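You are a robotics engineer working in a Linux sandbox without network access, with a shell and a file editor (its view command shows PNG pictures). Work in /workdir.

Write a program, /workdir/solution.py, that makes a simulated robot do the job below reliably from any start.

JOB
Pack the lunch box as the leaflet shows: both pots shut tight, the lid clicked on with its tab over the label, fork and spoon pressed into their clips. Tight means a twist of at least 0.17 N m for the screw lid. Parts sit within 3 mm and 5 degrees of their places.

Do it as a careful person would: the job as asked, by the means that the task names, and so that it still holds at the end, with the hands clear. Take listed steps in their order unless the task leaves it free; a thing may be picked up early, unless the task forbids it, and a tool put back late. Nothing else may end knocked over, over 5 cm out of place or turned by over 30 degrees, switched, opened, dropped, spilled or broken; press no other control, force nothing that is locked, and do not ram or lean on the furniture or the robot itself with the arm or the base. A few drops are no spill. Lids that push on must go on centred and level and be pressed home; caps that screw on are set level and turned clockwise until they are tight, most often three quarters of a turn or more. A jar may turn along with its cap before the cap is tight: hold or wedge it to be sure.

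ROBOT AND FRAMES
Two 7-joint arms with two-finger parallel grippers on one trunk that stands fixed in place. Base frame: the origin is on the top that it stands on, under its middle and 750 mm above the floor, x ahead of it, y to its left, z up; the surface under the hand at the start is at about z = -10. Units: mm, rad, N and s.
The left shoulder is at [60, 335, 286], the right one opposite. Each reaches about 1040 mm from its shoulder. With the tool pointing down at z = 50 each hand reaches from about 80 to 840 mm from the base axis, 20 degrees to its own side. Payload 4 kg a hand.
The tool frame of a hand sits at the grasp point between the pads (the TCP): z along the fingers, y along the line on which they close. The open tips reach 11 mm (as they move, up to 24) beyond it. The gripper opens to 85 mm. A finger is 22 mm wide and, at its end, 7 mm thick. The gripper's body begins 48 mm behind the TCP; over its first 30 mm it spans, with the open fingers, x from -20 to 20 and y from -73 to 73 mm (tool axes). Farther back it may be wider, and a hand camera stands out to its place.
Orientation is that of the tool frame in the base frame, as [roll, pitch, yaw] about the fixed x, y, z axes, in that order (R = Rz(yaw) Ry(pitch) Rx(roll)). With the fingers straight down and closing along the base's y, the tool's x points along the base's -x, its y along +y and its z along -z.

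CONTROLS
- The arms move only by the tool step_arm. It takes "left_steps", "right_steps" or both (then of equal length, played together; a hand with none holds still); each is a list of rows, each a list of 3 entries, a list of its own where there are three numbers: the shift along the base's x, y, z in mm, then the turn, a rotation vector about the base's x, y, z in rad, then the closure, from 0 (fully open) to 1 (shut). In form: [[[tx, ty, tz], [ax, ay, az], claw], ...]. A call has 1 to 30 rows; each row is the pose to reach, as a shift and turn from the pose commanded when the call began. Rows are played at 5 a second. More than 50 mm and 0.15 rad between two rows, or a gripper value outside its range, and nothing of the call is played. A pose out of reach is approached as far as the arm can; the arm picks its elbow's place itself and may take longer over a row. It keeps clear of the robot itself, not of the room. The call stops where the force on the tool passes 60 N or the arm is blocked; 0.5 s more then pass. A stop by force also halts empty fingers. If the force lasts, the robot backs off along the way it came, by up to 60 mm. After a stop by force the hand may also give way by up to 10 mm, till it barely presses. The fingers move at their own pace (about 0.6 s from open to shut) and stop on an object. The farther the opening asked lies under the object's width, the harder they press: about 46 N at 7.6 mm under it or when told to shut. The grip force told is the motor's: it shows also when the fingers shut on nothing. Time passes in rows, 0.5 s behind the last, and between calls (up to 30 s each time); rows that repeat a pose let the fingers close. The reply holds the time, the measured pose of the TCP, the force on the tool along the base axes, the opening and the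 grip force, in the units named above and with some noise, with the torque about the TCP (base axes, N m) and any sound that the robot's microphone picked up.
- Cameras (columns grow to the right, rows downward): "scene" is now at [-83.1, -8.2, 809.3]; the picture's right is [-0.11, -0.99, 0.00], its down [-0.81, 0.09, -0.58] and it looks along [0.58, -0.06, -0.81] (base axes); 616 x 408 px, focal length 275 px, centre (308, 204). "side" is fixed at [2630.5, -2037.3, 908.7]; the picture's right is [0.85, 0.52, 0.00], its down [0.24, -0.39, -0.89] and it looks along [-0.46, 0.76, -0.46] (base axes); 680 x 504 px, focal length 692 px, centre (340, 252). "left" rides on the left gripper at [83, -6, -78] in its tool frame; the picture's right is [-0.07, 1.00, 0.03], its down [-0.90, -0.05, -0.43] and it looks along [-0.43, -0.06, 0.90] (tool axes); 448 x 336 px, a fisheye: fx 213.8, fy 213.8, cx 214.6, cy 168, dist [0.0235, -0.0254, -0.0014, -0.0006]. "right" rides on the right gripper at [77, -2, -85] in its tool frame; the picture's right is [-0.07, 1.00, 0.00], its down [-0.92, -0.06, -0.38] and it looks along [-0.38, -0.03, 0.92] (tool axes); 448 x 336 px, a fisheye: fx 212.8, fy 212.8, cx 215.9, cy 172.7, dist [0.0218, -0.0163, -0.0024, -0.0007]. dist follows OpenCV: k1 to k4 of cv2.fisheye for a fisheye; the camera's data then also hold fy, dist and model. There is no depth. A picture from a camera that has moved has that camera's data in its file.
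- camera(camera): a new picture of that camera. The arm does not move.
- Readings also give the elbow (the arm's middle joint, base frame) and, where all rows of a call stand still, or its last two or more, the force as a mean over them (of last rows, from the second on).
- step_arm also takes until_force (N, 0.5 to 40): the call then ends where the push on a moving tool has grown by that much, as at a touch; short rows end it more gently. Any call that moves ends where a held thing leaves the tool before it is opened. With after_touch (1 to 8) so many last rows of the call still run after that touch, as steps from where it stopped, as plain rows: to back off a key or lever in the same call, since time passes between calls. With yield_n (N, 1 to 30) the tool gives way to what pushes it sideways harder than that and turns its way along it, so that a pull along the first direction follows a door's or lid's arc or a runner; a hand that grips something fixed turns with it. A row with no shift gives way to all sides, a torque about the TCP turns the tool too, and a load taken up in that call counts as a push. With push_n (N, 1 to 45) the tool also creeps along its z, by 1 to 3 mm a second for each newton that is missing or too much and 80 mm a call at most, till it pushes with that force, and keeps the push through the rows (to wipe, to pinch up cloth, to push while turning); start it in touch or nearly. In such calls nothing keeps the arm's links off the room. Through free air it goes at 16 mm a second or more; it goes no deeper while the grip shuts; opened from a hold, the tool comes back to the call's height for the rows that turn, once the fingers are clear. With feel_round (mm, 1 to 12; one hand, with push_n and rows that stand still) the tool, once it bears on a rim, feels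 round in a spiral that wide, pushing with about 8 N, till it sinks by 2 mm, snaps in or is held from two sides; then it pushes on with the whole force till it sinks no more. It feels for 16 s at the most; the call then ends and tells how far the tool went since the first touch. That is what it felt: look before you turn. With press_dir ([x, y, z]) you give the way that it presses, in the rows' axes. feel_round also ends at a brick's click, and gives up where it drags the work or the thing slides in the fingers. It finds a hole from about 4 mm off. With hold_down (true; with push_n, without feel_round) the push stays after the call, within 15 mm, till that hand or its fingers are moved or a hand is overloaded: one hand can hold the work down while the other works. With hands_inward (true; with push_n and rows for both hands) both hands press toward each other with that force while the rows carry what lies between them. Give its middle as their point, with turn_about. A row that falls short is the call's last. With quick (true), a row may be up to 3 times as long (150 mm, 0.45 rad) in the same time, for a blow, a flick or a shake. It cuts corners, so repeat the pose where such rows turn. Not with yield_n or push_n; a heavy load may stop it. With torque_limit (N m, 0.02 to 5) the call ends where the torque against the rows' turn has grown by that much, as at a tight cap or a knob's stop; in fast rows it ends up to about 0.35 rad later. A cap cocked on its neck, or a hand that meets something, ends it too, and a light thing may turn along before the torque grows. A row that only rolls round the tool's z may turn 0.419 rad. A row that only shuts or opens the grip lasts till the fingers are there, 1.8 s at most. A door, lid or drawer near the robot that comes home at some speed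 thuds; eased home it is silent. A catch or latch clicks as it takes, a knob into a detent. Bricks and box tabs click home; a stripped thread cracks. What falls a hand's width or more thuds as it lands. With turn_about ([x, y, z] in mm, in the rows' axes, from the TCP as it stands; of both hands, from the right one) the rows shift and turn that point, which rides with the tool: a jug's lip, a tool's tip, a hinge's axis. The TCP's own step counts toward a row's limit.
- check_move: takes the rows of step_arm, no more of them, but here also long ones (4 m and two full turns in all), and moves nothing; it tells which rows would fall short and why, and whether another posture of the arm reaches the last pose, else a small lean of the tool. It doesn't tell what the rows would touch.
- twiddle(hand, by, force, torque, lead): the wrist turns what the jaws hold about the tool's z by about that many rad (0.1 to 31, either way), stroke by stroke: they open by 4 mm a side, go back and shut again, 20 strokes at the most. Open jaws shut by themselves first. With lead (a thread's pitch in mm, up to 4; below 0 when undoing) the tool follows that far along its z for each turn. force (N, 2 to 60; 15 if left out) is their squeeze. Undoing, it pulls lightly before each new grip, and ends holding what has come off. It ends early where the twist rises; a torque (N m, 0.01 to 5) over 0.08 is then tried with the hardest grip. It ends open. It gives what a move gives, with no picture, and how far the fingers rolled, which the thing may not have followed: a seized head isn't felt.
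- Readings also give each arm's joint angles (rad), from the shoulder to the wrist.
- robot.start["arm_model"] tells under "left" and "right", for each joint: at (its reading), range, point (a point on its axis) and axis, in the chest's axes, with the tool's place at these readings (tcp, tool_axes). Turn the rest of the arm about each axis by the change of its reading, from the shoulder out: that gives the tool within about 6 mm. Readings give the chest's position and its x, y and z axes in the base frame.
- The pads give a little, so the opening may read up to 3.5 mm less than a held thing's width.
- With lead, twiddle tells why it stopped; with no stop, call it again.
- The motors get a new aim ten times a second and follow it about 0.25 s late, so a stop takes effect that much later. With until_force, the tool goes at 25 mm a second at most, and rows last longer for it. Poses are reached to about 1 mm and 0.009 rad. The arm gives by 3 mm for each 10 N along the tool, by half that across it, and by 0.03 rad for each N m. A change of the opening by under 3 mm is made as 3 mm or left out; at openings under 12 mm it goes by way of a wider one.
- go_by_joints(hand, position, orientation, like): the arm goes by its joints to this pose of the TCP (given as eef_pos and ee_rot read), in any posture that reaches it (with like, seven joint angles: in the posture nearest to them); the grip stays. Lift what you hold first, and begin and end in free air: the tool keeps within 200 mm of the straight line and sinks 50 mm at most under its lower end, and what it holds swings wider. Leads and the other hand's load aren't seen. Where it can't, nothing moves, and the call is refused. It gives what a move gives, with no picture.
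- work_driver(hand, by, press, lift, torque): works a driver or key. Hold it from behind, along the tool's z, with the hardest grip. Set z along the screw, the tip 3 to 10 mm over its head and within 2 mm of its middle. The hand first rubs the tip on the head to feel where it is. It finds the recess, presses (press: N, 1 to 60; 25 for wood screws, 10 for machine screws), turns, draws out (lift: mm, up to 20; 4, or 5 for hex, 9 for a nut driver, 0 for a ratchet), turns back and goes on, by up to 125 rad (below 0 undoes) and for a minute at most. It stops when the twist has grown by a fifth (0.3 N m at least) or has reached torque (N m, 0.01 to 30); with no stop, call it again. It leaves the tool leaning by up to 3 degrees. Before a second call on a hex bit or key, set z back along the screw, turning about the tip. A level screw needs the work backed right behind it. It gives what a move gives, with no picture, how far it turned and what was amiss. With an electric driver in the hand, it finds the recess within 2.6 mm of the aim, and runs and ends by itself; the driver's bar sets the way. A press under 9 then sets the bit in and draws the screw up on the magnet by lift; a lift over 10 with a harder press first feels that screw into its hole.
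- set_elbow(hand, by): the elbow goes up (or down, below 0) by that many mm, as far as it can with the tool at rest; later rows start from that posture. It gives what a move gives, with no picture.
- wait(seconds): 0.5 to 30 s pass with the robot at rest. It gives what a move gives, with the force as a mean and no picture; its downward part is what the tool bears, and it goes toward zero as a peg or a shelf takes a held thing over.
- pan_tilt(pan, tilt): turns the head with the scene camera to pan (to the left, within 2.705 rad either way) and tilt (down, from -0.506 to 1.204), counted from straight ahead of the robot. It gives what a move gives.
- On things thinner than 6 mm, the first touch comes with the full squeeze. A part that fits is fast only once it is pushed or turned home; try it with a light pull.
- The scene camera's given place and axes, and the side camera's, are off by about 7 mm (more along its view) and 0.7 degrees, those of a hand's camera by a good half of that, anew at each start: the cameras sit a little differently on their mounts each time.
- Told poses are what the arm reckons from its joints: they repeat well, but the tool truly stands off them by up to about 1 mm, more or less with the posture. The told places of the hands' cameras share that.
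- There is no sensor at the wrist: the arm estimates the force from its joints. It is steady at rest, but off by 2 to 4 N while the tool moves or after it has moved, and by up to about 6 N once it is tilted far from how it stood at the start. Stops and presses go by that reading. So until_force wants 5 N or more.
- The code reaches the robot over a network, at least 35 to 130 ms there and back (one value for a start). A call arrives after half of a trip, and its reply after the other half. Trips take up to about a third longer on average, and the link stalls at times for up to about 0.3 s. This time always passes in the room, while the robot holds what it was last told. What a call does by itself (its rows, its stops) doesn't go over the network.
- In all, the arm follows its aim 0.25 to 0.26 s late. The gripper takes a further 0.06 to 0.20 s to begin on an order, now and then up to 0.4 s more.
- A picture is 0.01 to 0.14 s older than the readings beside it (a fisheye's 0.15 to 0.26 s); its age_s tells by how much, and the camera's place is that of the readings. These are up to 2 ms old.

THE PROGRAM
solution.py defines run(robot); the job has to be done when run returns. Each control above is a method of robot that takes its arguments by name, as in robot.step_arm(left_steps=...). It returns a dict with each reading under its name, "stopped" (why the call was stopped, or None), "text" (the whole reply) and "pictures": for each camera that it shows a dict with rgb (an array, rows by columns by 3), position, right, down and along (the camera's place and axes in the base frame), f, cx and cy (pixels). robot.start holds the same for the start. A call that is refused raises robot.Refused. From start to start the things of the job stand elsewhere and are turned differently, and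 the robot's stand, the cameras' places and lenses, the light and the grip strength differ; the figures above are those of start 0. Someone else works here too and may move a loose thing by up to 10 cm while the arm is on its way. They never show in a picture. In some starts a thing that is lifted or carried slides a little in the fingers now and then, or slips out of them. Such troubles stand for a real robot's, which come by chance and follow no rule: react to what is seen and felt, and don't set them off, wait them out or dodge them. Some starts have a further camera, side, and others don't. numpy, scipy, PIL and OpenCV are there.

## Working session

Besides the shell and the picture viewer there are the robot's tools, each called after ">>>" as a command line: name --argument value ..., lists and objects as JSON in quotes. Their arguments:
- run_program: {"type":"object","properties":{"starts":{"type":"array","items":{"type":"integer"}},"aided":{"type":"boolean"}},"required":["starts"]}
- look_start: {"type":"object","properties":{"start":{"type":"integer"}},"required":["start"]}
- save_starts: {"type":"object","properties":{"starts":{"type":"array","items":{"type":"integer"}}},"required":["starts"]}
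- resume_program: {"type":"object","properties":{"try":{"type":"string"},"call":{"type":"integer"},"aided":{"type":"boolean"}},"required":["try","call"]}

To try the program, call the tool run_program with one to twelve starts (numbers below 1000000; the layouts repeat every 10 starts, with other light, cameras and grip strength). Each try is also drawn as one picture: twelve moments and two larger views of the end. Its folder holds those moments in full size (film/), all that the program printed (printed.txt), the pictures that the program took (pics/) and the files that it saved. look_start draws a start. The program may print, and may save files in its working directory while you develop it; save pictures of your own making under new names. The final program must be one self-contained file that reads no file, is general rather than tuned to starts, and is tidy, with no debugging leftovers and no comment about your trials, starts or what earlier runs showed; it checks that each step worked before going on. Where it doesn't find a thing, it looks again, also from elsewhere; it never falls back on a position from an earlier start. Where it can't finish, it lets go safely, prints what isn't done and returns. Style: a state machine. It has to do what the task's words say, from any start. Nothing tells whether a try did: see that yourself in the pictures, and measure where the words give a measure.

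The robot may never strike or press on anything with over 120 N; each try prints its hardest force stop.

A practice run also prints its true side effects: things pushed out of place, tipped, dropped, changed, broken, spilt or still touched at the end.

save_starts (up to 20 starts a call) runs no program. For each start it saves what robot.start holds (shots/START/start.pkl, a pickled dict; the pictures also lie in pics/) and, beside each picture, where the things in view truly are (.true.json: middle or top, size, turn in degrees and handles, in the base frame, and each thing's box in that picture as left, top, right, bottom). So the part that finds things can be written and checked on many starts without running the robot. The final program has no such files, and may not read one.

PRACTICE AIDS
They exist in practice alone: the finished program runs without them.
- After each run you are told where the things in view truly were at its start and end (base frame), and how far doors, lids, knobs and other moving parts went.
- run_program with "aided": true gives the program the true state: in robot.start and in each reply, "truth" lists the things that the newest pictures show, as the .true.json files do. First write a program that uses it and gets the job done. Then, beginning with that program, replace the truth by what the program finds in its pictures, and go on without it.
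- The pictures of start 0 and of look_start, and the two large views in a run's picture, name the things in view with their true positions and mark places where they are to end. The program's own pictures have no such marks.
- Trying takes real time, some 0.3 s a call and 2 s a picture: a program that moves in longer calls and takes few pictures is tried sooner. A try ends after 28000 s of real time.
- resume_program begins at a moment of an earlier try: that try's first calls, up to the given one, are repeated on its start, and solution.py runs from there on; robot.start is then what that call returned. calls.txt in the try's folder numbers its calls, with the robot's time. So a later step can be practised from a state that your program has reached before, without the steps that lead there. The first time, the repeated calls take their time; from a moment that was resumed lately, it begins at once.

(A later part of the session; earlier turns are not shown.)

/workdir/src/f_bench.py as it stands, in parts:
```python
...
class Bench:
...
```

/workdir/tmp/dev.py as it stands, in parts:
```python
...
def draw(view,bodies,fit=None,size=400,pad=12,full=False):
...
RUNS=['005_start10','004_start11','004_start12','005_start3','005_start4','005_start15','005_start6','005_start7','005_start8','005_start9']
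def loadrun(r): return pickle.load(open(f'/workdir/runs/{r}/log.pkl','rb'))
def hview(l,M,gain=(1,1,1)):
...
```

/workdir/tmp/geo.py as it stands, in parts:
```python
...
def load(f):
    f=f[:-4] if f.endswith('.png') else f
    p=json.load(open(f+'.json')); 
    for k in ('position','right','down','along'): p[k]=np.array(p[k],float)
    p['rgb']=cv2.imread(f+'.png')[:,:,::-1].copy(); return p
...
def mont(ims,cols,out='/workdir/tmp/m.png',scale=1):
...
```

```bash
cd /workdir && cat src/c_kinds.py
```

```text
# ---------------------------------------------------------------------------
# The parts of the set, as coloured convex bodies at scale 1; the scale is measured.
# Each origin lies on the part's underside. The box's x points to the right of
# someone who faces the label.
# ---------------------------------------------------------------------------

def prism(half_x, half_y, radius, *heights):
    return np.vstack([rounded(half_x, half_y, radius, z) for z in heights])


def ellipse(middle, half_x, half_y, z):
    return turned((1, z)) * (half_x, half_y, 1) + (middle, 0, 0)


RIM, FLOOR, WALL = 51.0, 3.8, 2.0
BOX_X, BOX_Y = 107.5, 74.5
POT = turned((19.6, 0), (22.3, 24), (20.4, 34.7))
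CAP = turned((24, 0), (24, 11))
HANDLE = block((-38, 43), (-5.5, 5.5), (0, 8))
SHAPES = {
    "box": [("teal", prism(BOX_X, BOX_Y, 8, 0, RIM))],
    "long divider": [("yellow", block((-104.5, 104.5), (-1.4, 1.4), (0, 38)))],
    "short divider": [("green", block((-71.5, 71.5), (-1.4, 1.4), (0, 38)))],
    "raisin pot": [("orange", POT), ("dark", turned((19, 34.7)))],
    "dip pot": [("white", POT)],
    "screw lid": [("red", CAP)],
    "snap lid": [("blue", CAP)],
    "baking cup": [("pink", turned((19.5, 0), (26.6, 21)))],
    "quiche": [("crust", turned((18, 0), (23.5, 22), (23.5, 25.2)))],
    "clementine": [("orange", turned(*[(25 * np.sin(a) ** 0.23, 19 * (1 - np.cos(a)))
                                      for a in np.linspace(0.2, PI - 0.2, 11)]))],
    "ice pack": [("ice", np.vstack([prism(25.3, 25.3, 5.5, 3.5, 20.9),
                                    prism(21.8, 21.8, 2, 0, 24.4)]))],
    "box lid": [("teal", prism(110.5, 77.2, 10, 0, 11)),
                ("white", block((-37.3, 37.3), (-6.5, 6.5), (12, 27.4)))]
    + [(colour, block((x - 4.2, x + 4.2), (y - 9, y + 9), (12, 22)))
       for colour, y in (("yellow", -44), ("purple", 44)) for x in (-47.3, 0)],
    "fork": [("yellow", HANDLE),
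             ("yellow", np.vstack([block((43,), (-5.5, 5.5), (5, 8)),
                                   block((52,), (-10.4, 10.4), (5, 8)),
                                   block((82,), (-9, 9), (6, 8))]))],
    "spoon": [("purple", HANDLE),
              ("purple", np.vstack([ellipse(61.5, 19.7, 14.1, 8), ellipse(61.5, 13, 9, 3)]))],
}


# period: the turn after which the part looks the same; 0 if it is round.
# width: across the fingers; shut, loose: the openings that hold it and let it go.
# tips: the height of the finger tips over its underside; offsets: where along it to take it.
# top, spread: the height on which the tips press or drag it, and their opening for that.
# push: the force in N that seats it; 0 for what is only set down.
Handling = namedtuple("Handling", "period width shut loose tips offsets top spread push")
HANDLING = {
    "box": Handling(PI, 0, 0, 0, 0, (), RIM, 0, 0),
    "long divider": Handling(PI, 2.8, 0, 14, 20, (12, -12), 38, 0, 10),
    "short divider": Handling(PI, 2.8, 0, 14, 20, (19, -19), 38, 0, 10),
    "raisin pot": Handling(0, 44, 34.5, 47, 25, (0,), 34.7, 30, 0),
    "dip pot": Handling(0, 44, 33.5, 47, 25, (0,), 34.7, 30, 0),
    "screw lid": Handling(0, 48, 0, 53, 3.5, (0,), 11.2, 28, 7),
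    "snap lid": Handling(0, 48, 0, 53, 3.5, (0,), 11.2, 28, 10),
    "baking cup": Handling(0, 53, 36, 47, 6, (0,), 1.5, 0, 0),
    "quiche": Handling(0, 47, 42, 51, 19, (0,), 25.2, 24, 0),
    "clementine": Handling(0, 50, 46, 53, 16, (0,), 37, 14, 0),
    "ice pack": Handling(PI, 51, 44, 55, 16, (0,), 24.4, 26, 0),
    "box lid": Handling(2 * PI, 13, 0, 28, 14, (0,), 27.4, 0, 10),
    "fork": Handling(2 * PI, 11, 0, 22, 1, (0,), 8, 0, 8),
    "spoon": Handling(2 * PI, 11, 0, 22, 1, (0,), 8, 0, 8),
}


class Part:
    """A part with its place on its base, which is another part or else the box."""

    def __init__(self, kind, place, yaw=0.0, base=None, fastening=None, proud=0.0):
        self.kind, self.how = kind, HANDLING[kind]
        self.place, self.yaw, self.base = np.array(place, float), yaw, base
        self.fastening, self.proud = fastening, proud  # proud: its height until it is fastened
        self.pose = None  # in the base frame
        self.home = None  # where it last stood on the board
        self.packed = self.fast = self.done = False
        self.troubles = 0


def leaflet():
    """The parts in the order and at the places that the leaflet shows."""
    left, right, front, back = -70.5, 70.5, -36.5, 36.5
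    dividers = [Part("long divider", (0, 0, FLOOR))]
    dividers += [Part("short divider", (x, 0, FLOOR), PI / 2) for x in (-35, 35)]
    pots = [Part("raisin pot", (left, front, FLOOR)), Part("dip pot", (left, back, FLOOR))]
    caps = [Part("screw lid", (0, 0, 26.2), base=pots[0], fastening="screw", proud=8),
            Part("snap lid", (0, 0, 26), base=pots[1], fastening="snap", proud=1.5)]
    cups = [Part("baking cup", (0, y, FLOOR)) for y in (front, back)]
    quiches = [Part("quiche", (0, 0, 1.5), base=cup) for cup in cups]
    sides = [Part("ice pack", (right, front, FLOOR)), Part("clementine", (right, back, FLOOR))]
    lid = Part("box lid", (0, 0, 43.5), fastening="snap", proud=1.5)
    cutlery = [Part(kind, (-23.5, y, 15.9), base=lid, fastening="snap", proud=1.5)
               for kind, y in (("fork", -44), ("spoon", 44))]
    return dividers + pots + caps + cups + quiches + sides + [lid] + cutlery


def placed(kind, T, scale):
    return [(colour, apply(T, corners * scale)) for colour, corners in SHAPES[kind]]


def search(shape, views, ground, middle, span, yaws, count=3, cell=2.5):
    """The best (score, level pose) at which the shape's colours show, about a middle."""
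    radius = max(norm(corners[:, :2]).max() for _, corners in shape)
    half, n = int((radius + 12) / cell), int(span / cell)
    axis = np.arange(-n - half, n + half + 1) * cell
    xs, ys = np.meshgrid(middle[0] + axis, middle[1] + axis)
    layers = []
    for colour in dict(shape):
        bodies = [corners for c, corners in shape if c == colour]
        heights = np.vstack(bodies)[:, 2]
        levels = ground + heights.min() + np.ptp(heights) * np.array([0.25, 0.85])
        total, seen = 0, 0.02
        for view in views:
            low, high = (view.project(np.dstack([xs, ys, np.full_like(xs, z)])) for z in levels)
            clear = sample(view.clear, low) * sample(view.clear, high)
            mask = np.minimum(sample(view.mask(colour), low), sample(view.mask(colour), high))
            total, seen = total + clear * mask, seen + clear
        layers.append((np.float32(total / seen), bodies))
    scores = []
    for yaw in yaws:
        score = 0
        for layer, bodies in layers:
            inside = np.zeros((2 * half + 1,) * 2, np.uint8)
            for corners in bodies:
                flat = apply(level((0, 0, 0), yaw), corners)[:, :2] / cell + half
                cv2.fillConvexPoly(inside, cv2.convexHull(np.int32(np.round(flat * 8))), 1, shift=3)
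            away = cv2.distanceTransform(1 - inside, cv2.DIST_L2, 3) * cell
            ring = (away > 4) & (away < 11)
            pattern = np.float32(inside / inside.sum() - ring / ring.sum())
            score = score + cv2.matchTemplate(layer, pattern, cv2.TM_CCORR) / len(layers)
        scores.append(score)
    best, which, found = np.max(scores, 0), np.argmax(scores, 0), []
    for _ in range(count):
        row, column = np.unravel_index(best.argmax(), best.shape)
        place = (middle[0] + (column - n) * cell, middle[1] + (row - n) * cell, ground)
        found.append((float(best[row, column]), level(place, yaws[which[row, column]])))
        cv2.circle(best, (int(column), int(row)), int(1.2 * radius / cell), -1, -1)
    return found
```

```bash
cd /workdir && cat src/e_hand.py src/f_bench.py
```

```text
# ---------------------------------------------------------------------------
# The arms
# ---------------------------------------------------------------------------

class Trouble(Exception):
    """A step did not go as it should."""


class Link:
    """The robot, with its newest readings and a count of the snaps that it has heard."""

    def __init__(self, robot):
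        self.robot, self.readings, self.snaps = robot, dict(robot.start), 0

    def call(self, control, **arguments):
        try:
            reply = getattr(self.robot, control)(**arguments)
        except self.robot.Refused as refusal:
            raise Trouble(f"{control} was refused: {refusal}")
        self.readings.update(reply)
        for line in reply.get("text", "").splitlines():
            self.snaps += line.startswith("heard") and ("snap" in line or "click" in line)
        return reply


def tip_reach(gap):
    """How far the finger tips lie beyond the TCP at this opening."""
    return np.sqrt(57.5 ** 2 - (gap / 2 - 5.5) ** 2) - 33.0


def gripper(gap):
    """The gripper as convex bodies in the tool frame; the two pads come first."""
    y, z = gap / 2, tip_reach(gap)

    def bar(half_width, *section):
        return np.array([(x, y + out, z - up) for x in (-half_width, half_width) for out, up in section])

    pad = prism(11, 18.75, 4.8, y, y + 6.6)[:, [0, 2, 1]] + (0, 0, z - 18.75)
    bracket = bar(7.5, (6.6, 4), (9.7, 6.2), (13.5, 11), (13.5, 46), (6.6, 46))
    knuckle = np.vstack([bar(19.5, (1.5, 44.5), (7.5, 38.5), (11.7, 40.3), (13.5, 44.5), (13.5, 50)),
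                         block((-19.5, 19.5), (6, 20), (-83, -72))])
    lever = np.vstack([bar(14, (13, 45), (31, 45), (31, 57)), block((-14, 14), (25, 68), (-85,))])
    palm = block((-38, 38), (-40, 40), (-140, -65))
    return [body * (1, side, 1) for body in (pad, bracket, knuckle, lever) for side in (1, -1)] + [palm]


class Hand:
    OPEN = 85.0
    NEAREST = 245.0  # from shoulder to wrist, with the elbow fully bent
    STIFFNESS = np.array([1, 1, 1, 1, 0.25, 0.25, 0.25]) * 1e6  # of the joints, in N mm / rad

    def __init__(self, link, side):
        self.link, self.side = link, side
        self.sign = 1 if side == "left" else -1
        self.model = link.readings["arm_model"][side]
        joints = np.array(self.model["point"], float)
        self.shoulder = np.r_[joints[0, :2], joints[1, 2]] + link.readings["chest position"]
        self.length = norm(joints[3] - joints[1]) + norm(joints[5] - joints[3])
        self.wrist = norm(self.model["tcp"] - joints[5])
        self.asked = min(self.gap, self.OPEN)
        self.mount_error = np.eye(4)
        self.unloaded, self.strain = 0.0, np.zeros(6)

    def read(self, name):
        return np.array(self.link.readings[f"{self.side}_{name}"], float)

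    @property
    def tcp(self):
        return pose(self.read("eef_pos"), Rotation.from_euler("xyz", self.read("ee_rot")).as_rotvec())

    @property
    def gap(self):
        return float(self.read("finger_gap"))

    @property
    def push(self):
        return self.read("ft_force")[2] - self.unloaded

    def look(self):
        picture = self.link.call("camera", camera=self.side)["pictures"][self.side]
        view = View(picture, self.mount_error)
        view.tcp, view.fingers = self.tcp, [apply(self.tcp, body) for body in gripper(self.gap)]
        view.clear = view.lit * (1 - view.cover(view.fingers, 2))
        return view

    # Reach

    def spare_reach(self, T):
        distance = norm(T[:3, 3] - self.wrist * T[:3, 2] - self.shoulder)
        return min(self.length - distance, distance - self.NEAREST)

    def within_reach(self, T):
        """The pose, shifted along the line from the shoulder as far as it has to be."""
        out = np.r_[unit((T[:3, 3] - self.shoulder)[:2]), 0]
        shifted = [pose(d * out) @ T for d in sorted(range(-400, 101, 5), key=abs)]
        return next((S for S in shifted if self.spare_reach(S) > 15), T)

    def bearing(self, place):
        return np.arctan2(place[1] - self.shoulder[1], place[0] - self.shoulder[0])

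    def winding(self, T):
        """About how far the last joint stands from its middle at this pose, anticlockwise."""
        return wrap(yaw_of(T) - self.bearing(T[:3, 3]))

    def lift_elbow(self):
        if abs(self.read("joint angles")[2]) > 0.5:
            self.link.call("set_elbow", hand=self.side, by=150)

    # Moves through the air

    def rows(self, steps, **options):
        """Plays these steps from the present aim; gives why the call was stopped, or ''."""
        claw = float(np.clip(1 - self.asked / self.OPEN, 0, 1))
        rows = [[list(map(float, s[:3])), list(map(float, s[3:])), claw] for s in steps]
        reply = self.link.call("step_arm", **{f"{self.side}_steps": rows}, **options)
        if reply["stopped"]:
            self.strain = np.zeros(6)
        return reply["stopped"] or ""

    def line(self, step, count, **options):
        count = int(np.clip(np.ceil(count), 1, 30))
        return self.rows([np.array(step, float) * (k + 1) / count for k in range(count)], **options)

    def path(self, goals, pace):
        """Poses that lead through the goals, never turning the last joint across its end."""
        poses, now = [], self.tcp
        wound = -self.sign * self.read("joint angles")[6]
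        wound += wrap(self.winding(now) - wound)
        for goal in goals:
            spin = self.winding(goal) - wound + self.bearing(goal[:3, 3]) - self.bearing(now[:3, 3])
            if abs(wrap(spin)) < 0.2 and norm((goal - now)[:2, 3]) < 30:
                spin = wrap(spin)
            step = difference(nudged(now, np.r_[0, 0, 0, 0, 0, spin]), goal)
            lean = level((0, 0, 0), -spin)[:3, :3] @ step[3:]
            rows = max(norm(step[:3]) / pace, (abs(spin) + norm(lean)) / 0.145)
            speeds = np.r_[0.4, np.ones(max(int(np.ceil(rows - 0.8)), 0)), 0.4]
            for t in np.cumsum(speeds) / speeds.sum():
                poses.append(nudged(nudged(now, t * np.r_[step[:3], lean]), np.r_[0, 0, 0, 0, 0, t * spin]))
            wound += spin - self.bearing(goal[:3, 3]) + self.bearing(now[:3, 3])
            now = goal
        return poses

    def go(self, *goals, gap=None, pace=45):
        """Through free air along these poses."""
        self.asked = self.asked if gap is None else gap
        poses, origin = self.path(goals, pace), self.tcp
        while poses:
            stopped = self.rows([difference(origin, T) for T in poses[:21]])
            if stopped and "left the tool" not in stopped:
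                raise Trouble(f"the {self.side} arm was stopped: {stopped}")
            if stopped:
                misses = [difference(self.tcp, T) * (1, 1, 1, 100, 100, 100) for T in poses[:21]]
                reached = int(np.argmin(norm(np.array(misses))))
                origin, poses = self.tcp, poses[reached:]
            else:
                origin, poses = poses[:21][-1], poses[21:]
        miss = difference(self.tcp, goals[-1])
        if norm(miss[:3]) > 15 or norm(miss[3:]) > 0.08:
            raise Trouble(f"the {self.side} arm fell short by {norm(miss[:3]):.0f} mm")

    def travel(self, goal, height, gap=None, pace=45):
        """To the goal, crossing at this height at least."""
        ends = [at_height(T, height) for T in (self.tcp, goal) if T[2, 3] < height - 3]
        if gap is not None and self.tcp[2, 3] < height - 25:
            self.go(ends.pop(0), pace=20)
        self.go(*ends, goal, gap=gap, pace=pace)

    def settle(self, goal):
        """Takes out the small error that a move leaves."""
        for _ in range(3):
            miss = difference(self.tcp, goal)
            if norm(miss[:3]) < 0.5 and norm(miss[3:]) < 0.005:
                break
            self.line(miss, max(norm(miss[:3]) / 10, norm(miss[3:]) / 0.1))

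    def set_gap(self, gap):
        self.asked = gap
        self.rows([np.zeros(6)])

    # Moves in touch

    def lower(self, goal, pace=5.0, force=8):
        """Straight to the goal, unless something is met first; tells whether it was."""
        self.unloaded = self.read("ft_force")[2]
        step = difference(self.tcp, goal)
        return "force" in self.line(step, norm(step[:3]) / pace, until_force=force)

    def give(self):
        """The step of the aim that adds a newton of push straight down and none sideways."""
        T, place, columns = pose(self.link.readings["chest position"]), self.tcp[:3, 3], []
        for point, axis, angle in zip(np.array(self.model["point"]), np.array(self.model["axis"]),
                                      self.read("joint angles") - self.model["at"]):
            turning = T[:3, :3] @ axis
            columns.append(np.r_[np.cross(turning, place - apply(T, point)), turning])
            T = T @ pose(point, angle * axis) @ pose(-point)
        jacobian = np.array(columns).T
        return -jacobian @ (jacobian[2] / self.STIFFNESS) - (0, 0, 0.28, 0, 0, 0)

    def press(self, force, lowest):
        """From a touch, pushes down till the force is reached, a snap is heard or the TCP is
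        at the lowest height."""
        snaps = self.link.snaps
        for _ in range(12):
            missing, before = force - self.push, self.push
            if missing < 1.5 or self.link.snaps > snaps or self.tcp[2, 3] < lowest:
                break
            step = self.give() * min(0.9 * missing, 12)
            self.strain += step
            self.line(step, -step[2] / 2.5)
            # Where the work gave way, the arm did not bend as the step had allowed for.
            spare = step - self.give() * (self.push - before)
            if spare[2] < -2.5 and self.strain.any():
                self.strain -= spare
                self.line(-spare * (1, 1, 0, 1, 1, 1), 1)

    def ease_off(self, lift=0.0):
        """Takes the push away as it was built up, and then rises."""
        back, self.strain = -self.strain, np.zeros(6)
        steps = list(np.linspace(0, back, int(back[2] / 6) + 2)[1:])
        goal = raised(self.tcp, lift)
        if self.rows(steps + [back + (0, 0, h, 0, 0, 0) for h in np.arange(4, lift + 4, 4)]) and lift:
            self.go(goal, pace=10)


# ---------------------------------------------------------------------------
# What is known of the board and the things on it
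# ---------------------------------------------------------------------------

class Bench:
    CRUISE = 115.0  # height of the TCP over the board at which an empty hand clears everything

    def __init__(self):
        self.parts = leaflet()
        self.lid = next(part for part in self.parts if part.kind == "box lid")
        self.box, self.scale = None, 1.0
        self.backdrop = None

    @property
    def ground(self):
        return self.box[2, 3]

    @property
    def cruise(self):
        return self.ground + self.CRUISE

    def bodies(self, kind, T):
        return [(colour, apply(T, corners * self.scale)) for colour, corners in SHAPES[kind]]

    def corners(self, kind, T):
        return np.vstack([corners for _, corners in self.bodies(kind, T)])

    def goal(self, part, ideal=False):
        """The part's place on its base as that stands now or, if ideal, as it should stand."""
        base = self.box if part.base is None else self.goal(part.base, True) if ideal else part.base.pose
        return base @ level(part.place * self.scale, part.yaw)

    def nearest_goal(self, part, T, ideal=False):
        """Of the goals that look alike, the one that is turned least from T."""
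        goal, period = self.goal(part, ideal), part.how.period
        turn = yaw_of(T) - yaw_of(goal)
        return goal @ level((0, 0, 0), turn - (wrap(turn, period) if period else 0))

    def move_box(self, box):
        for part in self.parts:
            if part.packed:
                part.pose = box @ inverse(self.box) @ part.pose
        self.box = box

    def over_box(self, place, margin=0):
        return (abs(apply(inverse(self.box), place)[:2]) < np.array([BOX_X, BOX_Y]) * self.scale + margin).all()

    def walls(self):
        """The walls of the box and the dividers in it, as (pose, corners); y is across each."""
        walls = []
        for k, (half, out) in enumerate(((BOX_X, BOX_Y), (BOX_Y, BOX_X)) * 2):
            T = self.box @ level((0, 0, 0), k * PI / 2) @ pose((0, out * self.scale, 0))
            walls.append((T, apply(T, block((-half, half), (-WALL, 0), (0, RIM)) * self.scale)))
        return walls + [(part.pose, self.corners(part.kind, part.pose))
                        for part in self.parts if part.packed and "divider" in part.kind]

    def screens(self, view, T):
        """The walls that stand between the camera and a part."""
        if T[2, 3] > self.ground + 40 * self.scale:
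            return []
        between = []
        for wall, corners in self.walls():
            eye, part = apply(inverse(wall), [view.eye, T[:3, 3]])[:, 1]
            if eye * part < 0 and abs(part) > 8:
                between.append(corners)
        return between

    def obstacles(self, but):
        """What a hand may meet on its way down, each as the planes of a convex body."""
        bodies = [corners for _, corners in self.walls()[:4]] + [self.backdrop]
        for part in self.parts:
            if part.pose is not None and part not in but:
                bodies += [np.vstack([corners, corners * (1, 1, 0) + (0, 0, self.ground - 1)])
                           for _, corners in self.bodies(part.kind, part.pose)]
        return [np.unique(ConvexHull(corners).equations.round(4), axis=0) for corners in bodies]

    def mark_backdrop(self):
        """The leaflet leans back from somewhere behind the rearmost part."""
        rear = max(apply(inverse(self.box), self.corners(part.kind, part.pose))[:, 1].max()
                   for part in self.parts if part.pose is not None)
        section = ((rear + 8, 0), (rear + 133, 250), (rear + 200, 250), (rear + 200, 0))
        self.backdrop = apply(self.box, [(x, y, z) for x in (-300, 300) for y, z in section])

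    # Measuring

    def refine(self, kind, T, views, leeway=5.0, hidden=()):
        """The pose of a thing that lies near T, and how well the views bear it out."""
        turn = 0.016 * leeway if HANDLING[kind].period else 0
        lying_loose = kind in ("fork", "spoon") and not self.over_box(T[:3, 3])
        lift, pitch = (3, 0.05) if lying_loose else (0, 0)
        fit = Fit(lambda x, view: self.bodies(kind, T @ pose(x[:3], x[3:])), np.zeros(6),
                  (leeway, leeway, lift, 0, pitch, turn), views, (8, 4, 2, 2) if leeway > 2 else (4, 2, 2),
                  lambda view: list(hidden) + (self.screens(view, T) if kind != "box" else []))
        return T @ pose(fit.x[:3], fit.x[3:]), fit.support

    def candidates(self, kind, views, middle, span, height=0.0, count=4):
        """Poses about a middle at which the thing may lie, as (merit, pose)."""
        period = HANDLING[kind].period
        radius = norm(self.corners(kind, np.eye(4))[:, :2]).max()
        yaws = np.arange(0, period, min(0.2, 5 / radius)) if period else [0]
        height += 6 if kind in ("fork", "spoon") else 0
        found = []
        for score, T in search(self.bodies(kind, np.eye(4)), views, self.ground + height, middle, span, yaws, count):
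            if score > 0.05:
                T, support = self.refine(kind, T, views)
                found.append((support * np.sqrt(score), T))
        return found
```

```bash
cd /workdir && cat exp/lib.py; cat tmp/dev.py; cat tmp/t9.py
```

```text
import pickle
np.set_printoptions(precision=2,suppress=True,linewidth=200)
NAME={'mini quiche':'quiche','lunch box lid':'box lid','lunch fork':'fork','lunch spoon':'spoon'}
def truepose(t,sc):
    k=NAME.get(t['name'],t['name'])
    T=level(t['centre'],np.radians(t['yaw']))
    V=np.vstack([c for _,c in SHAPES[k]]);mid=(V.min(0)+V.max(0))/2
    if k=='box lid': mid[1]=-4.3
    return k,T@pose(-mid*sc)
LOG=[];DATA=[]
_call=Link.call
def call(self,control,**a):
    r=_call(self,control,**a);self.n=getattr(self,'n',0)+1
    if control=='camera' and a['camera'] in('left','right'):
        s=a['camera'];R=self.readings
        LOG.append(dict(n=self.n,side=s,pic=r['pictures'][s],truth=r.get('truth'),gap=R[s+'_finger_gap'],tcp=pose(R[s+'_eef_pos'],Rotation.from_euler('xyz',R[s+'_ee_rot']).as_rotvec())))
    return r
Link.call=call
def calibrate(h,B):
    V=[]
    p=apply(B,[h.sign*150,-10,240]);p2=apply(B,[0,0,115])
    for r in (.8,2.4):
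        h.go(hand_pose(p,h.bearing(p)+h.sign*r));V.append(h.look())
    for r in (2.4,.8,-.8,-2.4):
        h.go(hand_pose(p2,h.bearing(p2)+h.sign*r));V.append(h.look())
    G=hand_pose(apply(B,[0,-10,70]),yaw_of(B)-PI/2)
    h.go(raised(G,40),G);F=h.look();F.clear=F.lit
    def build(x,v):
        b=[('teal',apply(level(x[:3],x[3]),prism(BOX_X,BOX_Y,8,0,-RIM)*x[4]))]
        if v is F: b=[('not teal' if n<2 else None,p) for n,p in enumerate(v.fingers[:6])]
        W=v.told@inverse(v.told@pose(x[5:8],x[8:11]))
        return [(c,apply(W,p)) for c,p in b]
    f=Fit(build,[*B[:2,3],B[2,3]+RIM,yaw_of(B),1.01,0,0,0,0,0,0],[10,10,10,.1,.03,3,3,5,.006,.006,.006],V+[F],(12,6,3,2,2))
    x=f.x;h.mount_error=pose(x[5:8],x[8:11]);h.box=raised(level(x[:3],x[3]),-RIM*x[4]);h.scale=x[4]
    print(h.side,'cal',x.round(5).tolist(),f.support)
def show(h,r,tag=''):
    t=r['text'];extra=[l for l in t.split('\n') if not l.startswith(('left_','right_','time','chest','head','left joints','right joints'))]
    print(h.link.n,tag,'p',apply(inverse(h.box),h.tcp[:3,3]).round(1),'yaw %.1f'%np.degrees(wrap(yaw_of(h.tcp)-yaw_of(h.box))),'F',h.read('ft_force'),'T',h.read('wrist_torque'),'g',h.gap,h.read('finger_force'),(r['stopped'] or '')[11:60],' '.join(e for e in extra if not e.startswith('stopped'))[:160])
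def truth(h,kind,near=None):
    h.look();c=[t for t in LOG[-1]['truth'] if NAME.get(t['name'],t['name'])==kind]
    if not c: print('  no truth',kind);return
    t=min(c,key=lambda t:norm((h.tcp[:3,3] if near is None else near)-t['centre']))
    print('  truth',kind,apply(inverse(h.box),t['centre']).round(1),'z',t['foot_top_z'],'yaw',round(wrap(t['yaw']-np.degrees(yaw_of(h.box)),360),1),'tilt',t.get('tilt'))
    return t
def down(h,d,step,**o):
    n=int(np.ceil(abs(d)/step));return h.rows([np.r_[0,0,-d*(k+1)/n,0,0,0] for k in range(n)],**o)
def park(h):
    p=np.array([480,h.sign*400,300.]);h.go(at_height(h.tcp,max(h.tcp[2,3],200)),hand_pose(p,h.bearing(p)))
def pick(h,kind,P,hold,width,ask,sc,opening=16):
    """hold: tcp in the part's frame"""
    G=P@hold
    h.go(at_height(h.tcp,max(h.tcp[2,3],105)),at_height(G,105),raised(G,45),gap=85);v=h.look()
    cut=kind in('fork','spoon')
    f=Fit(lambda x,v:placed(kind,nudged(P,x),sc),np.zeros(6),[3,3,0,0,0,.05 if len(SHAPES[kind][0][1])%40 or kind in('ice pack','box lid') else 0],[v],(6,3,2,2))
    print(kind,'fit',f.x,f.support)
    if f.support>.4:P=nudged(P,f.x)
    G=P@hold
    h.go(raised(G,25),gap=width+opening);h.settle(raised(G,25));h.go(G,pace=10);h.settle(G)
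    h.asked=ask;show(h,h.rows([np.zeros(6)]),'grip');h.look()
    return inverse(h.tcp)@P
def hold_at(x,tips,width,yaw=0): return hand_pose((x,0,tips+tip_reach(width)),yaw)
def stock(robot,sc): 
    S={}
    for t in robot.camera(camera='scene')['truth']:
        k,T=truepose(t,sc);S.setdefault(k,[]).append(T)
    return S
def facing(h,T,period=PI,want=0):
    return min((T@level((0,0,0),k*period) for k in range(round(2*PI/period))),key=lambda T:abs(wrap(h.winding(T)-want)))
def run(robot):
    try: main(robot)
    finally: pickle.dump(LOG,open('log.pkl','wb'));pickle.dump(DATA,open('data.pkl','wb'))

def resume0(robot):
    if 'arm_model' not in robot.start: print('no arm model',list(robot.start))
    link=Link(robot);link.call('wait',seconds=.5);L=Hand(link,'left');R=Hand(link,'right')
    for h,x in((L,[484.04632, -130.09009, 53.06469, 1.64612, 0.99835, 2.15978, 3.40127, 2.25186, -0.00303, 0.00069, -0.00156]),(R,[484.70222, -130.40849, 53.04298, 1.64189, 0.99937, 4.63096, 2.54671, 0.77798, 0.00535, 0.00082, -0.00151])):
        h.mount_error=pose(x[5:8],x[8:11]);h.box=raised(level(x[:3],x[3]),-RIM*x[4]);h.scale=x[4]
    return link,L,R
def cell(h,i,j,z=0): return h.box@level((70.5*i,36.5*j,FLOOR+z))
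def diag(h,T,I,want=0):
    return min((T@level((0,0,0),yaw_of(I)*-1+PI/4+k*PI/2)@inverse(I) for k in range(4)),key=lambda G:abs(wrap(h.winding(G)-want)))
def over(h,G,bottom):
    h.go(raised(h.tcp,62),pace=20);h.go(raised(G,62-bottom),raised(G,56-bottom),pace=30);h.settle(raised(G,56-bottom))
Z=[np.zeros(6)]
def rebox(h):
    V=[];p=apply(h.box,[0,0,115])
    for r in (-.8,.8):
        h.go(at_height(h.tcp,max(h.tcp[2,3],115)),hand_pose(p,h.bearing(p)+r));V.append(h.look())
    f=Fit(lambda x,v:placed('box',nudged(h.box,x),h.scale),np.zeros(6),[8,8,0,0,0,.05],V,(12,6,3,2));print('rebox',f.x,f.support);h.box=nudged(h.box,f.x)
import glob as _g
for _f in sorted(_g.glob('/workdir/src/[a-y]_*.py')): exec(compile(open(_f).read(),_f,'exec'))
import pickle, json, glob, sys, time
from geo import mont, save
np.set_printoptions(precision=2,suppress=True,linewidth=200)
def draw(view,bodies,fit=None,size=400,pad=12,full=False):
    pts=[]
    for c,b in bodies:
        i,j,t=view.outline(b);pts.append(view.project(b[i]*(1-t)+b[j]*t))
    A=np.vstack(pts) if pts else np.zeros((1,2));H,W=view.clear.shape
    lo=np.clip(A.min(0)-pad,0,[W-20,H-20]).astype(int);hi=np.clip(A.max(0)+pad,lo+20,[W,H]).astype(int)
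    if full: lo=np.array([0,0]);hi=np.array([W,H])
    k=size/max(hi-lo)
    im=cv2.resize(np.uint8(np.clip(view.rgb*(0.6+0.4*view.clear[...,None]),0,1)*255)[lo[1]:hi[1],lo[0]:hi[0]],None,fx=k,fy=k,interpolation=cv2.INTER_CUBIC)
    f=lambda p:tuple(int(a) for a in np.round((p-lo+.5)*k-.5))
    if fit:
        for pr in fit.pairs:
            if pr[0] is view:
                for e in pr[5]: cv2.circle(im,f(e),1,(0,0,0),-1)
    for p in A: cv2.circle(im,f(p),1 if size>300 else 0,(255,0,255),-1)
    return im
def flat(view,T,w,h,res,img=None):
    a=(np.arange(int(w/res))+.5)*res-w/2;b=h/2-(np.arange(int(h/res))+.5)*res
    P=T[:3,3]+a[None,:,None]*T[:3,0]+b[:,None,None]*T[:3,1]
    uv=np.float32(view.project(P))
    return np.uint8(np.clip(cv2.remap(view.rgb,uv[...,0],uv[...,1],cv2.INTER_CUBIC),0,1)*255)
def grid(im,w,h,res,step=10):
    for a in range(-int(w/2//step)*step,int(w/2)+1,step):
        for b in range(-int(h/2//step)*step,int(h/2)+1,step):
            cv2.circle(im,(int((a+w/2)/res),int((h/2-b)/res)),2 if a==0 or b==0 else 1,(255,0,0),-1)
    return im
RUNS=['005_start10','004_start11','004_start12','005_start3','005_start4','005_start15','005_start6','005_start7','005_start8','005_start9']
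def loadrun(r): return pickle.load(open(f'/workdir/runs/{r}/log.pkl','rb'))
def hview(l,M,gain=(1,1,1)):
    v=View(l['pic'],M);v.tcp=l['tcp'];v.gap=l['gap']
    v.fingers=[apply(l['tcp'],b) for b in gripper(l['gap'])];v.clear=v.lit*(1-v.cover(v.fingers,2));return v
NAME={'mini quiche':'quiche','lunch box lid':'box lid','lunch fork':'fork','lunch spoon':'spoon'}
def truepose(t,sc):
    k=NAME.get(t['name'],t['name'])
    T=level(t['centre'],np.radians(t['yaw']))
    V=np.vstack([c for _,c in SHAPES[k]]);mid=(V.min(0)+V.max(0))/2
    if k=='box lid': mid[1]=-4.3
    return k,T@pose(-mid*sc)
from dev import *
import collections
CAL=pickle.load(open('cal2.pkl','rb'));R=collections.defaultdict(list)
t0=time.time()
for r in RUNS:
  D=loadrun(r);b=Bench();b.box=D['box'];b.scale=D['scale']
  V=[]
  for s in('left','right'):
    LL=[l for l in D['log'] if l['side']==s];V+=[hview(LL[k],CAL[r,s]) for k in (1,3)]
  for kind in SHAPES:
    if kind=='box':continue
    TT=[truepose(t,b.scale) for t in D['truth']]
    C=b.candidates(kind,V,b.box[:3,3],480)
    def who(T):
        k,P=min(TT,key=lambda kp:norm((kp[1]-T)[:2,3]));return k if norm((P-T)[:2,3])<12 else 'none'
    good=[m for m,T in C if who(T)==kind];n=sum(k==kind for k,_ in TT);bad=max([(m,who(T)) for m,T in C if who(T)!=kind]+[(0,'')])
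    R[kind].append('%2d/%2d%-4s'%(100*min(good) if len(good)>=n else 0,100*bad[0],bad[1][:3] if bad[0]>.15 else ''))
for k in R: print(f'{k:14s}',' '.join(R[k]))
print((time.time()-t0)/10)
```

View /workdir/start0/pics/000_scene.png

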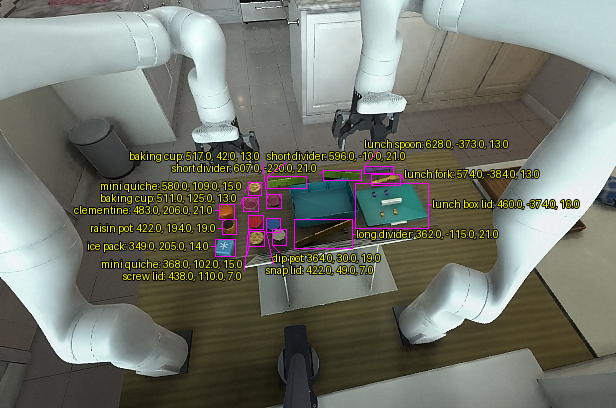

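```bash
cd /workdir && cat exp/collect.py; cat tmp/geo.py; ls runs/005_start3 runs/005_start3/pics | head -60; ls shots shots/0 shots/0/pics; nproc
```

```text
import pickle
def run(robot):
    link=Link(robot);L=Hand(link,'left');R=Hand(link,'right');LOG=[]
    T=robot.start['truth']
    lid=[t for t in T if t['name']=='lunch box lid'][0];cup=[t for t in T if t['name']=='baking cup'][0]
    sc=lid['size'][0]/223;a=np.radians(cup['yaw'])
    bx=apply(level(cup['centre'],a),np.array([-169.5,45.1,0])*sc);bx[2]=lid['foot_top_z'][0]
    B=level(bx,a)
    def shot(h,tag):
        o=robot.camera(camera=h.side)
        LOG.append(dict(tag=tag,side=h.side,pic=o['pictures'][h.side],tcp=h.tcp,gap=h.gap,q=h.read('joint angles')))
    def go(h,*G,**k):
        try: h.go(*G,**k)
        except Trouble as e: print('TROUBLE',e)
        d=difference(h.tcp,G[-1])
        ERR.append(d)
    ERR=[]
    for h in (L,R):
        q=h.read('joint angles');r=link.call('set_elbow',hand=h.side,by=150);print(q,h.read('joint angles'),r['time'],r['text'][-150:] if h is R else '')
    for h,o in((L,R),(R,L)):
        pk=apply(B,[o.sign*300,-120,300]);go(o,at_height(o.tcp,300),hand_pose(pk,o.bearing(pk)));print(o.side,o.read('joint angles'),o.read('elbow'))
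        p=apply(B,[h.sign*150,-10,240]);p2=apply(B,[0,0,115])
        for r in (-2.4,-.8,.8,2.4):
            go(h,hand_pose(p,h.bearing(p)+h.sign*r));shot(h,'high')
        for r in (2.4,.8,-.8,-2.4):
            go(h,hand_pose(p2,h.bearing(p2)+h.sign*r));shot(h,'low')
        for x,y,z in((h.sign*90,120,270),(0,110,250)):
            go(h,hand_pose(apply(B,[x,y,z]),a-PI/2)@pose(turn=(0,-.6,0)));shot(h,'leaf')
        G=hand_pose(apply(B,[0,-10,70]),a-PI/2)
        go(h,raised(G,80),G)
        for g in (85,50,12):
            h.asked=g;h.rows([np.zeros(6)]);shot(h,'finger')
        h.asked=85
        for t in T:
            c=np.array(t['centre']);c[2]=t['foot_top_z'][1]
            if (apply(inverse(B),c)[0]>60)!=(h is L): continue
            yaw=a-PI/2
            if t['size'][0]>100:
                yaw=min((np.radians(t['yaw'])+k*PI for k in(0,1)),key=lambda y:abs(wrap(y-h.bearing(c))))
            G=hand_pose(c,yaw)@pose((-30,0,0));G[2,3]=bx[2]+(100 if t['size'][0]>200 else 75)
            go(h,at_height(h.tcp,100),at_height(G,100),G);shot(h,t['name'])
    print(np.std(ERR,0),np.abs(ERR).max(0))
    pickle.dump(dict(truth=T,box=B,scale=sc,log=LOG),open('log.pkl','wb'))
import numpy as np, cv2, json, pickle, glob
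def load(f):
    f=f[:-4] if f.endswith('.png') else f
    p=json.load(open(f+'.json')); 
    for k in ('position','right','down','along'): p[k]=np.array(p[k],float)
    p['rgb']=cv2.imread(f+'.png')[:,:,::-1].copy(); return p
def axes(p): return np.array([p['right'],p['down'],p['along']],float)
def project(p,P):
    c=(np.asarray(P,float)-p['position'])@axes(p).T
    if p.get('model')=='fisheye':
        r=np.hypot(c[...,0],c[...,1])+1e-9; th=np.arctan2(r,c[...,2]); k=p['dist'];t2=th*th
        d=th*(1+t2*(k[0]+t2*(k[1]+t2*(k[2]+t2*k[3]))))
        return np.stack([p['cx']+p['f']*d*c[...,0]/r,p['cy']+p['fy']*d*c[...,1]/r],-1)
    return np.stack([p['cx']+p['f']*c[...,0]/c[...,2],p['cy']+p['f']*c[...,1]/c[...,2]],-1)
def rays(p,uv):
    uv=np.asarray(uv,float)
    x=(uv[...,0]-p['cx'])/p['f'];y=(uv[...,1]-p['cy'])/p.get('fy',p['f'])
    if p.get('model')=='fisheye':
        d=np.hypot(x,y)+1e-12;th=d.copy();k=p['dist']
        for _ in range(12):
            t2=th*th;th=d/(1+t2*(k[0]+t2*(k[1]+t2*(k[2]+t2*k[3]))))
        c=np.stack([np.sin(th)*x/d,np.sin(th)*y/d,np.cos(th)],-1)
    else:
        c=np.stack([x,y,np.ones_like(x)],-1);c/=np.linalg.norm(c,axis=-1,keepdims=True)
    return c@axes(p)
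def tri(obs):
    A=np.zeros((3,3));b=np.zeros(3)
    for p,uv in obs:
        d=rays(p,uv);M=np.eye(3)-np.outer(d,d);A+=M;b+=M@p['position']
    X=np.linalg.solve(A,b)
    return X,[np.round(project(p,X)-uv,1) for p,uv in obs]
def onz(p,uv,z):
    d=rays(p,uv);return p['position']+d*((z-p['position'][2])/d[...,2])[...,None]
def rect(p,o,u,v,w,h,res):
    a=np.arange(int(w/res))*res;b=np.arange(int(h/res))*res
    P=np.array(o,float)+a[None,:,None]*np.array(u,float)+b[:,None,None]*np.array(v,float)
    uv=project(p,P).astype(np.float32)
    return cv2.remap(p['rgb'],uv[...,0],uv[...,1],cv2.INTER_CUBIC)
def save(im,f='/workdir/tmp/m.png'): cv2.imwrite(f,im[:,:,::-1])
def mont(ims,cols,out='/workdir/tmp/m.png',scale=1):
    ims=[cv2.resize(i,None,fx=scale,fy=scale,interpolation=cv2.INTER_CUBIC) if scale!=1 else i for i in ims]
    h=max(i.shape[0] for i in ims);w=max(i.shape[1] for i in ims)
    rows=(len(ims)+cols-1)//cols
    M=np.zeros((rows*h,cols*w,3),np.uint8)
    for k,i in enumerate(ims):
        M[k//cols*h:k//cols*h+i.shape[0],k%cols*w:k%cols*w+i.shape[1]]=i
    save(M,out)
runs/005_start3:
calls.txt
film
film.png
log.pkl
pics
printed.txt
solution.py

runs/005_start3/pics:
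000_left.json
000_left.png
000_right.json
000_right.png
000_scene.json
000_scene.png
000_side.json
000_side.png
011_left.json
011_left.png
013_left.json
013_left.png
016_left.json
016_left.png
018_left.json
018_left.png
021_left.json
021_left.png
023_left.json
023_left.png
026_left.json
026_left.png
028_left.json
028_left.png
032_left.json
032_left.png
034_left.json
034_left.png
038_left.json
038_left.png
040_left.json
040_left.png
042_left.json
042_left.png
045_left.json
045_left.png
047_left.json
047_left.png
050_left.json
050_left.png
052_left.json
052_left.png
055_left.json
055_left.png
057_left.json
057_left.png
060_left.json
060_left.png
062_left.json
062_left.png
shots:
0
1
10
11
12
13
14
15
16
17
18
19
2
3
4
5
6
7
8
9

shots/0:
pics
start.pkl

shots/0/pics:
000_left.json
000_left.png
000_left.true.json
000_right.json
000_right.png
000_right.true.json
000_scene.json
000_scene.png
000_scene.true.json
000_side.json
000_side.png
000_side.true.json
2
```

```bash
cd /workdir/tmp && python3 t9.py && cat > t10.py <<'E'
from dev import *
CAL=pickle.load(open('cal2.pkl','rb'));ims=[]
for r in RUNS[1:3]:
  D=loadrun(r);b=Bench();b.box=D['box'];b.scale=D['scale']
  for s in('left','right'):
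    LL=[l for l in D['log'] if l['side']==s]
    for k in range(4):
        v=hview(LL[k],CAL[r,s]);ims.append(draw(v,[],size=448,full=True))
mont(ims,4)
E
python3 t10.py
```

```text
long divider   79/23non  61/17non  44/18non  74/21non  52/15non  79/23non  39/13     84/22non  53/18non  71/24non 
short divider  84/23non  84/23non  77/27non  80/23non  81/26non  67/24non  71/20non  72/22non  73/22non  72/24non 
raisin pot     43/26cle   0/18cle   0/23cle  42/28cle  26/17cle  43/19cle   0/14     44/15cle  28/27cle  35/26cle 
dip pot        60/28non  29/18non  32/16non  51/22non   0/15non   0/16non   0/21non   0/21non  33/ 7     59/ 0    
screw lid      56/64bak  20/ 8     90/21bak  81/ 1     23/ 1     84/48bak  19/21bak  95/42bak  18/ 1     21/ 0    
snap lid       69/33ice  69/ 9     66/31ice  92/11     24/ 4     21/ 0     68/18ice  12/ 0     78/15ice  24/ 5    
baking cup     53/ 0     27/19scr  71/17scr  79/12     49/13     13/ 2     45/ 2     39/ 0     19/ 0     76/15scr 
quiche         76/37cle   0/38cle  58/14     48/39cle  58/41cle  66/35cle   0/33rai  45/38rai  72/15non  73/52rai 
clementine     84/21rai  58/ 3     32/16rai  63/20rai  24/ 5     90/28qui  42/ 8     70/17rai  49/ 9     69/20rai 
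ice pack       91/11     91/10     93/15sna  92/16sna  94/17sna  89/12     68/16sna  79/14     82/17sna  60/15sna 
box lid        56/ 2     51/ 2     56/ 5     64/ 2     57/ 3     54/ 2     55/ 1     60/ 2     57/ 5     64/ 2    
fork           49/34non  90/47non  87/36non  87/36non  74/39non  60/40non  75/39non  68/45non  74/38non  41/53non 
spoon          73/19non  80/15non  92/15non  85/17non  93/16non  71/15non  77/14     71/16non  73/17non  72/18non 
4.1389353513717655
```

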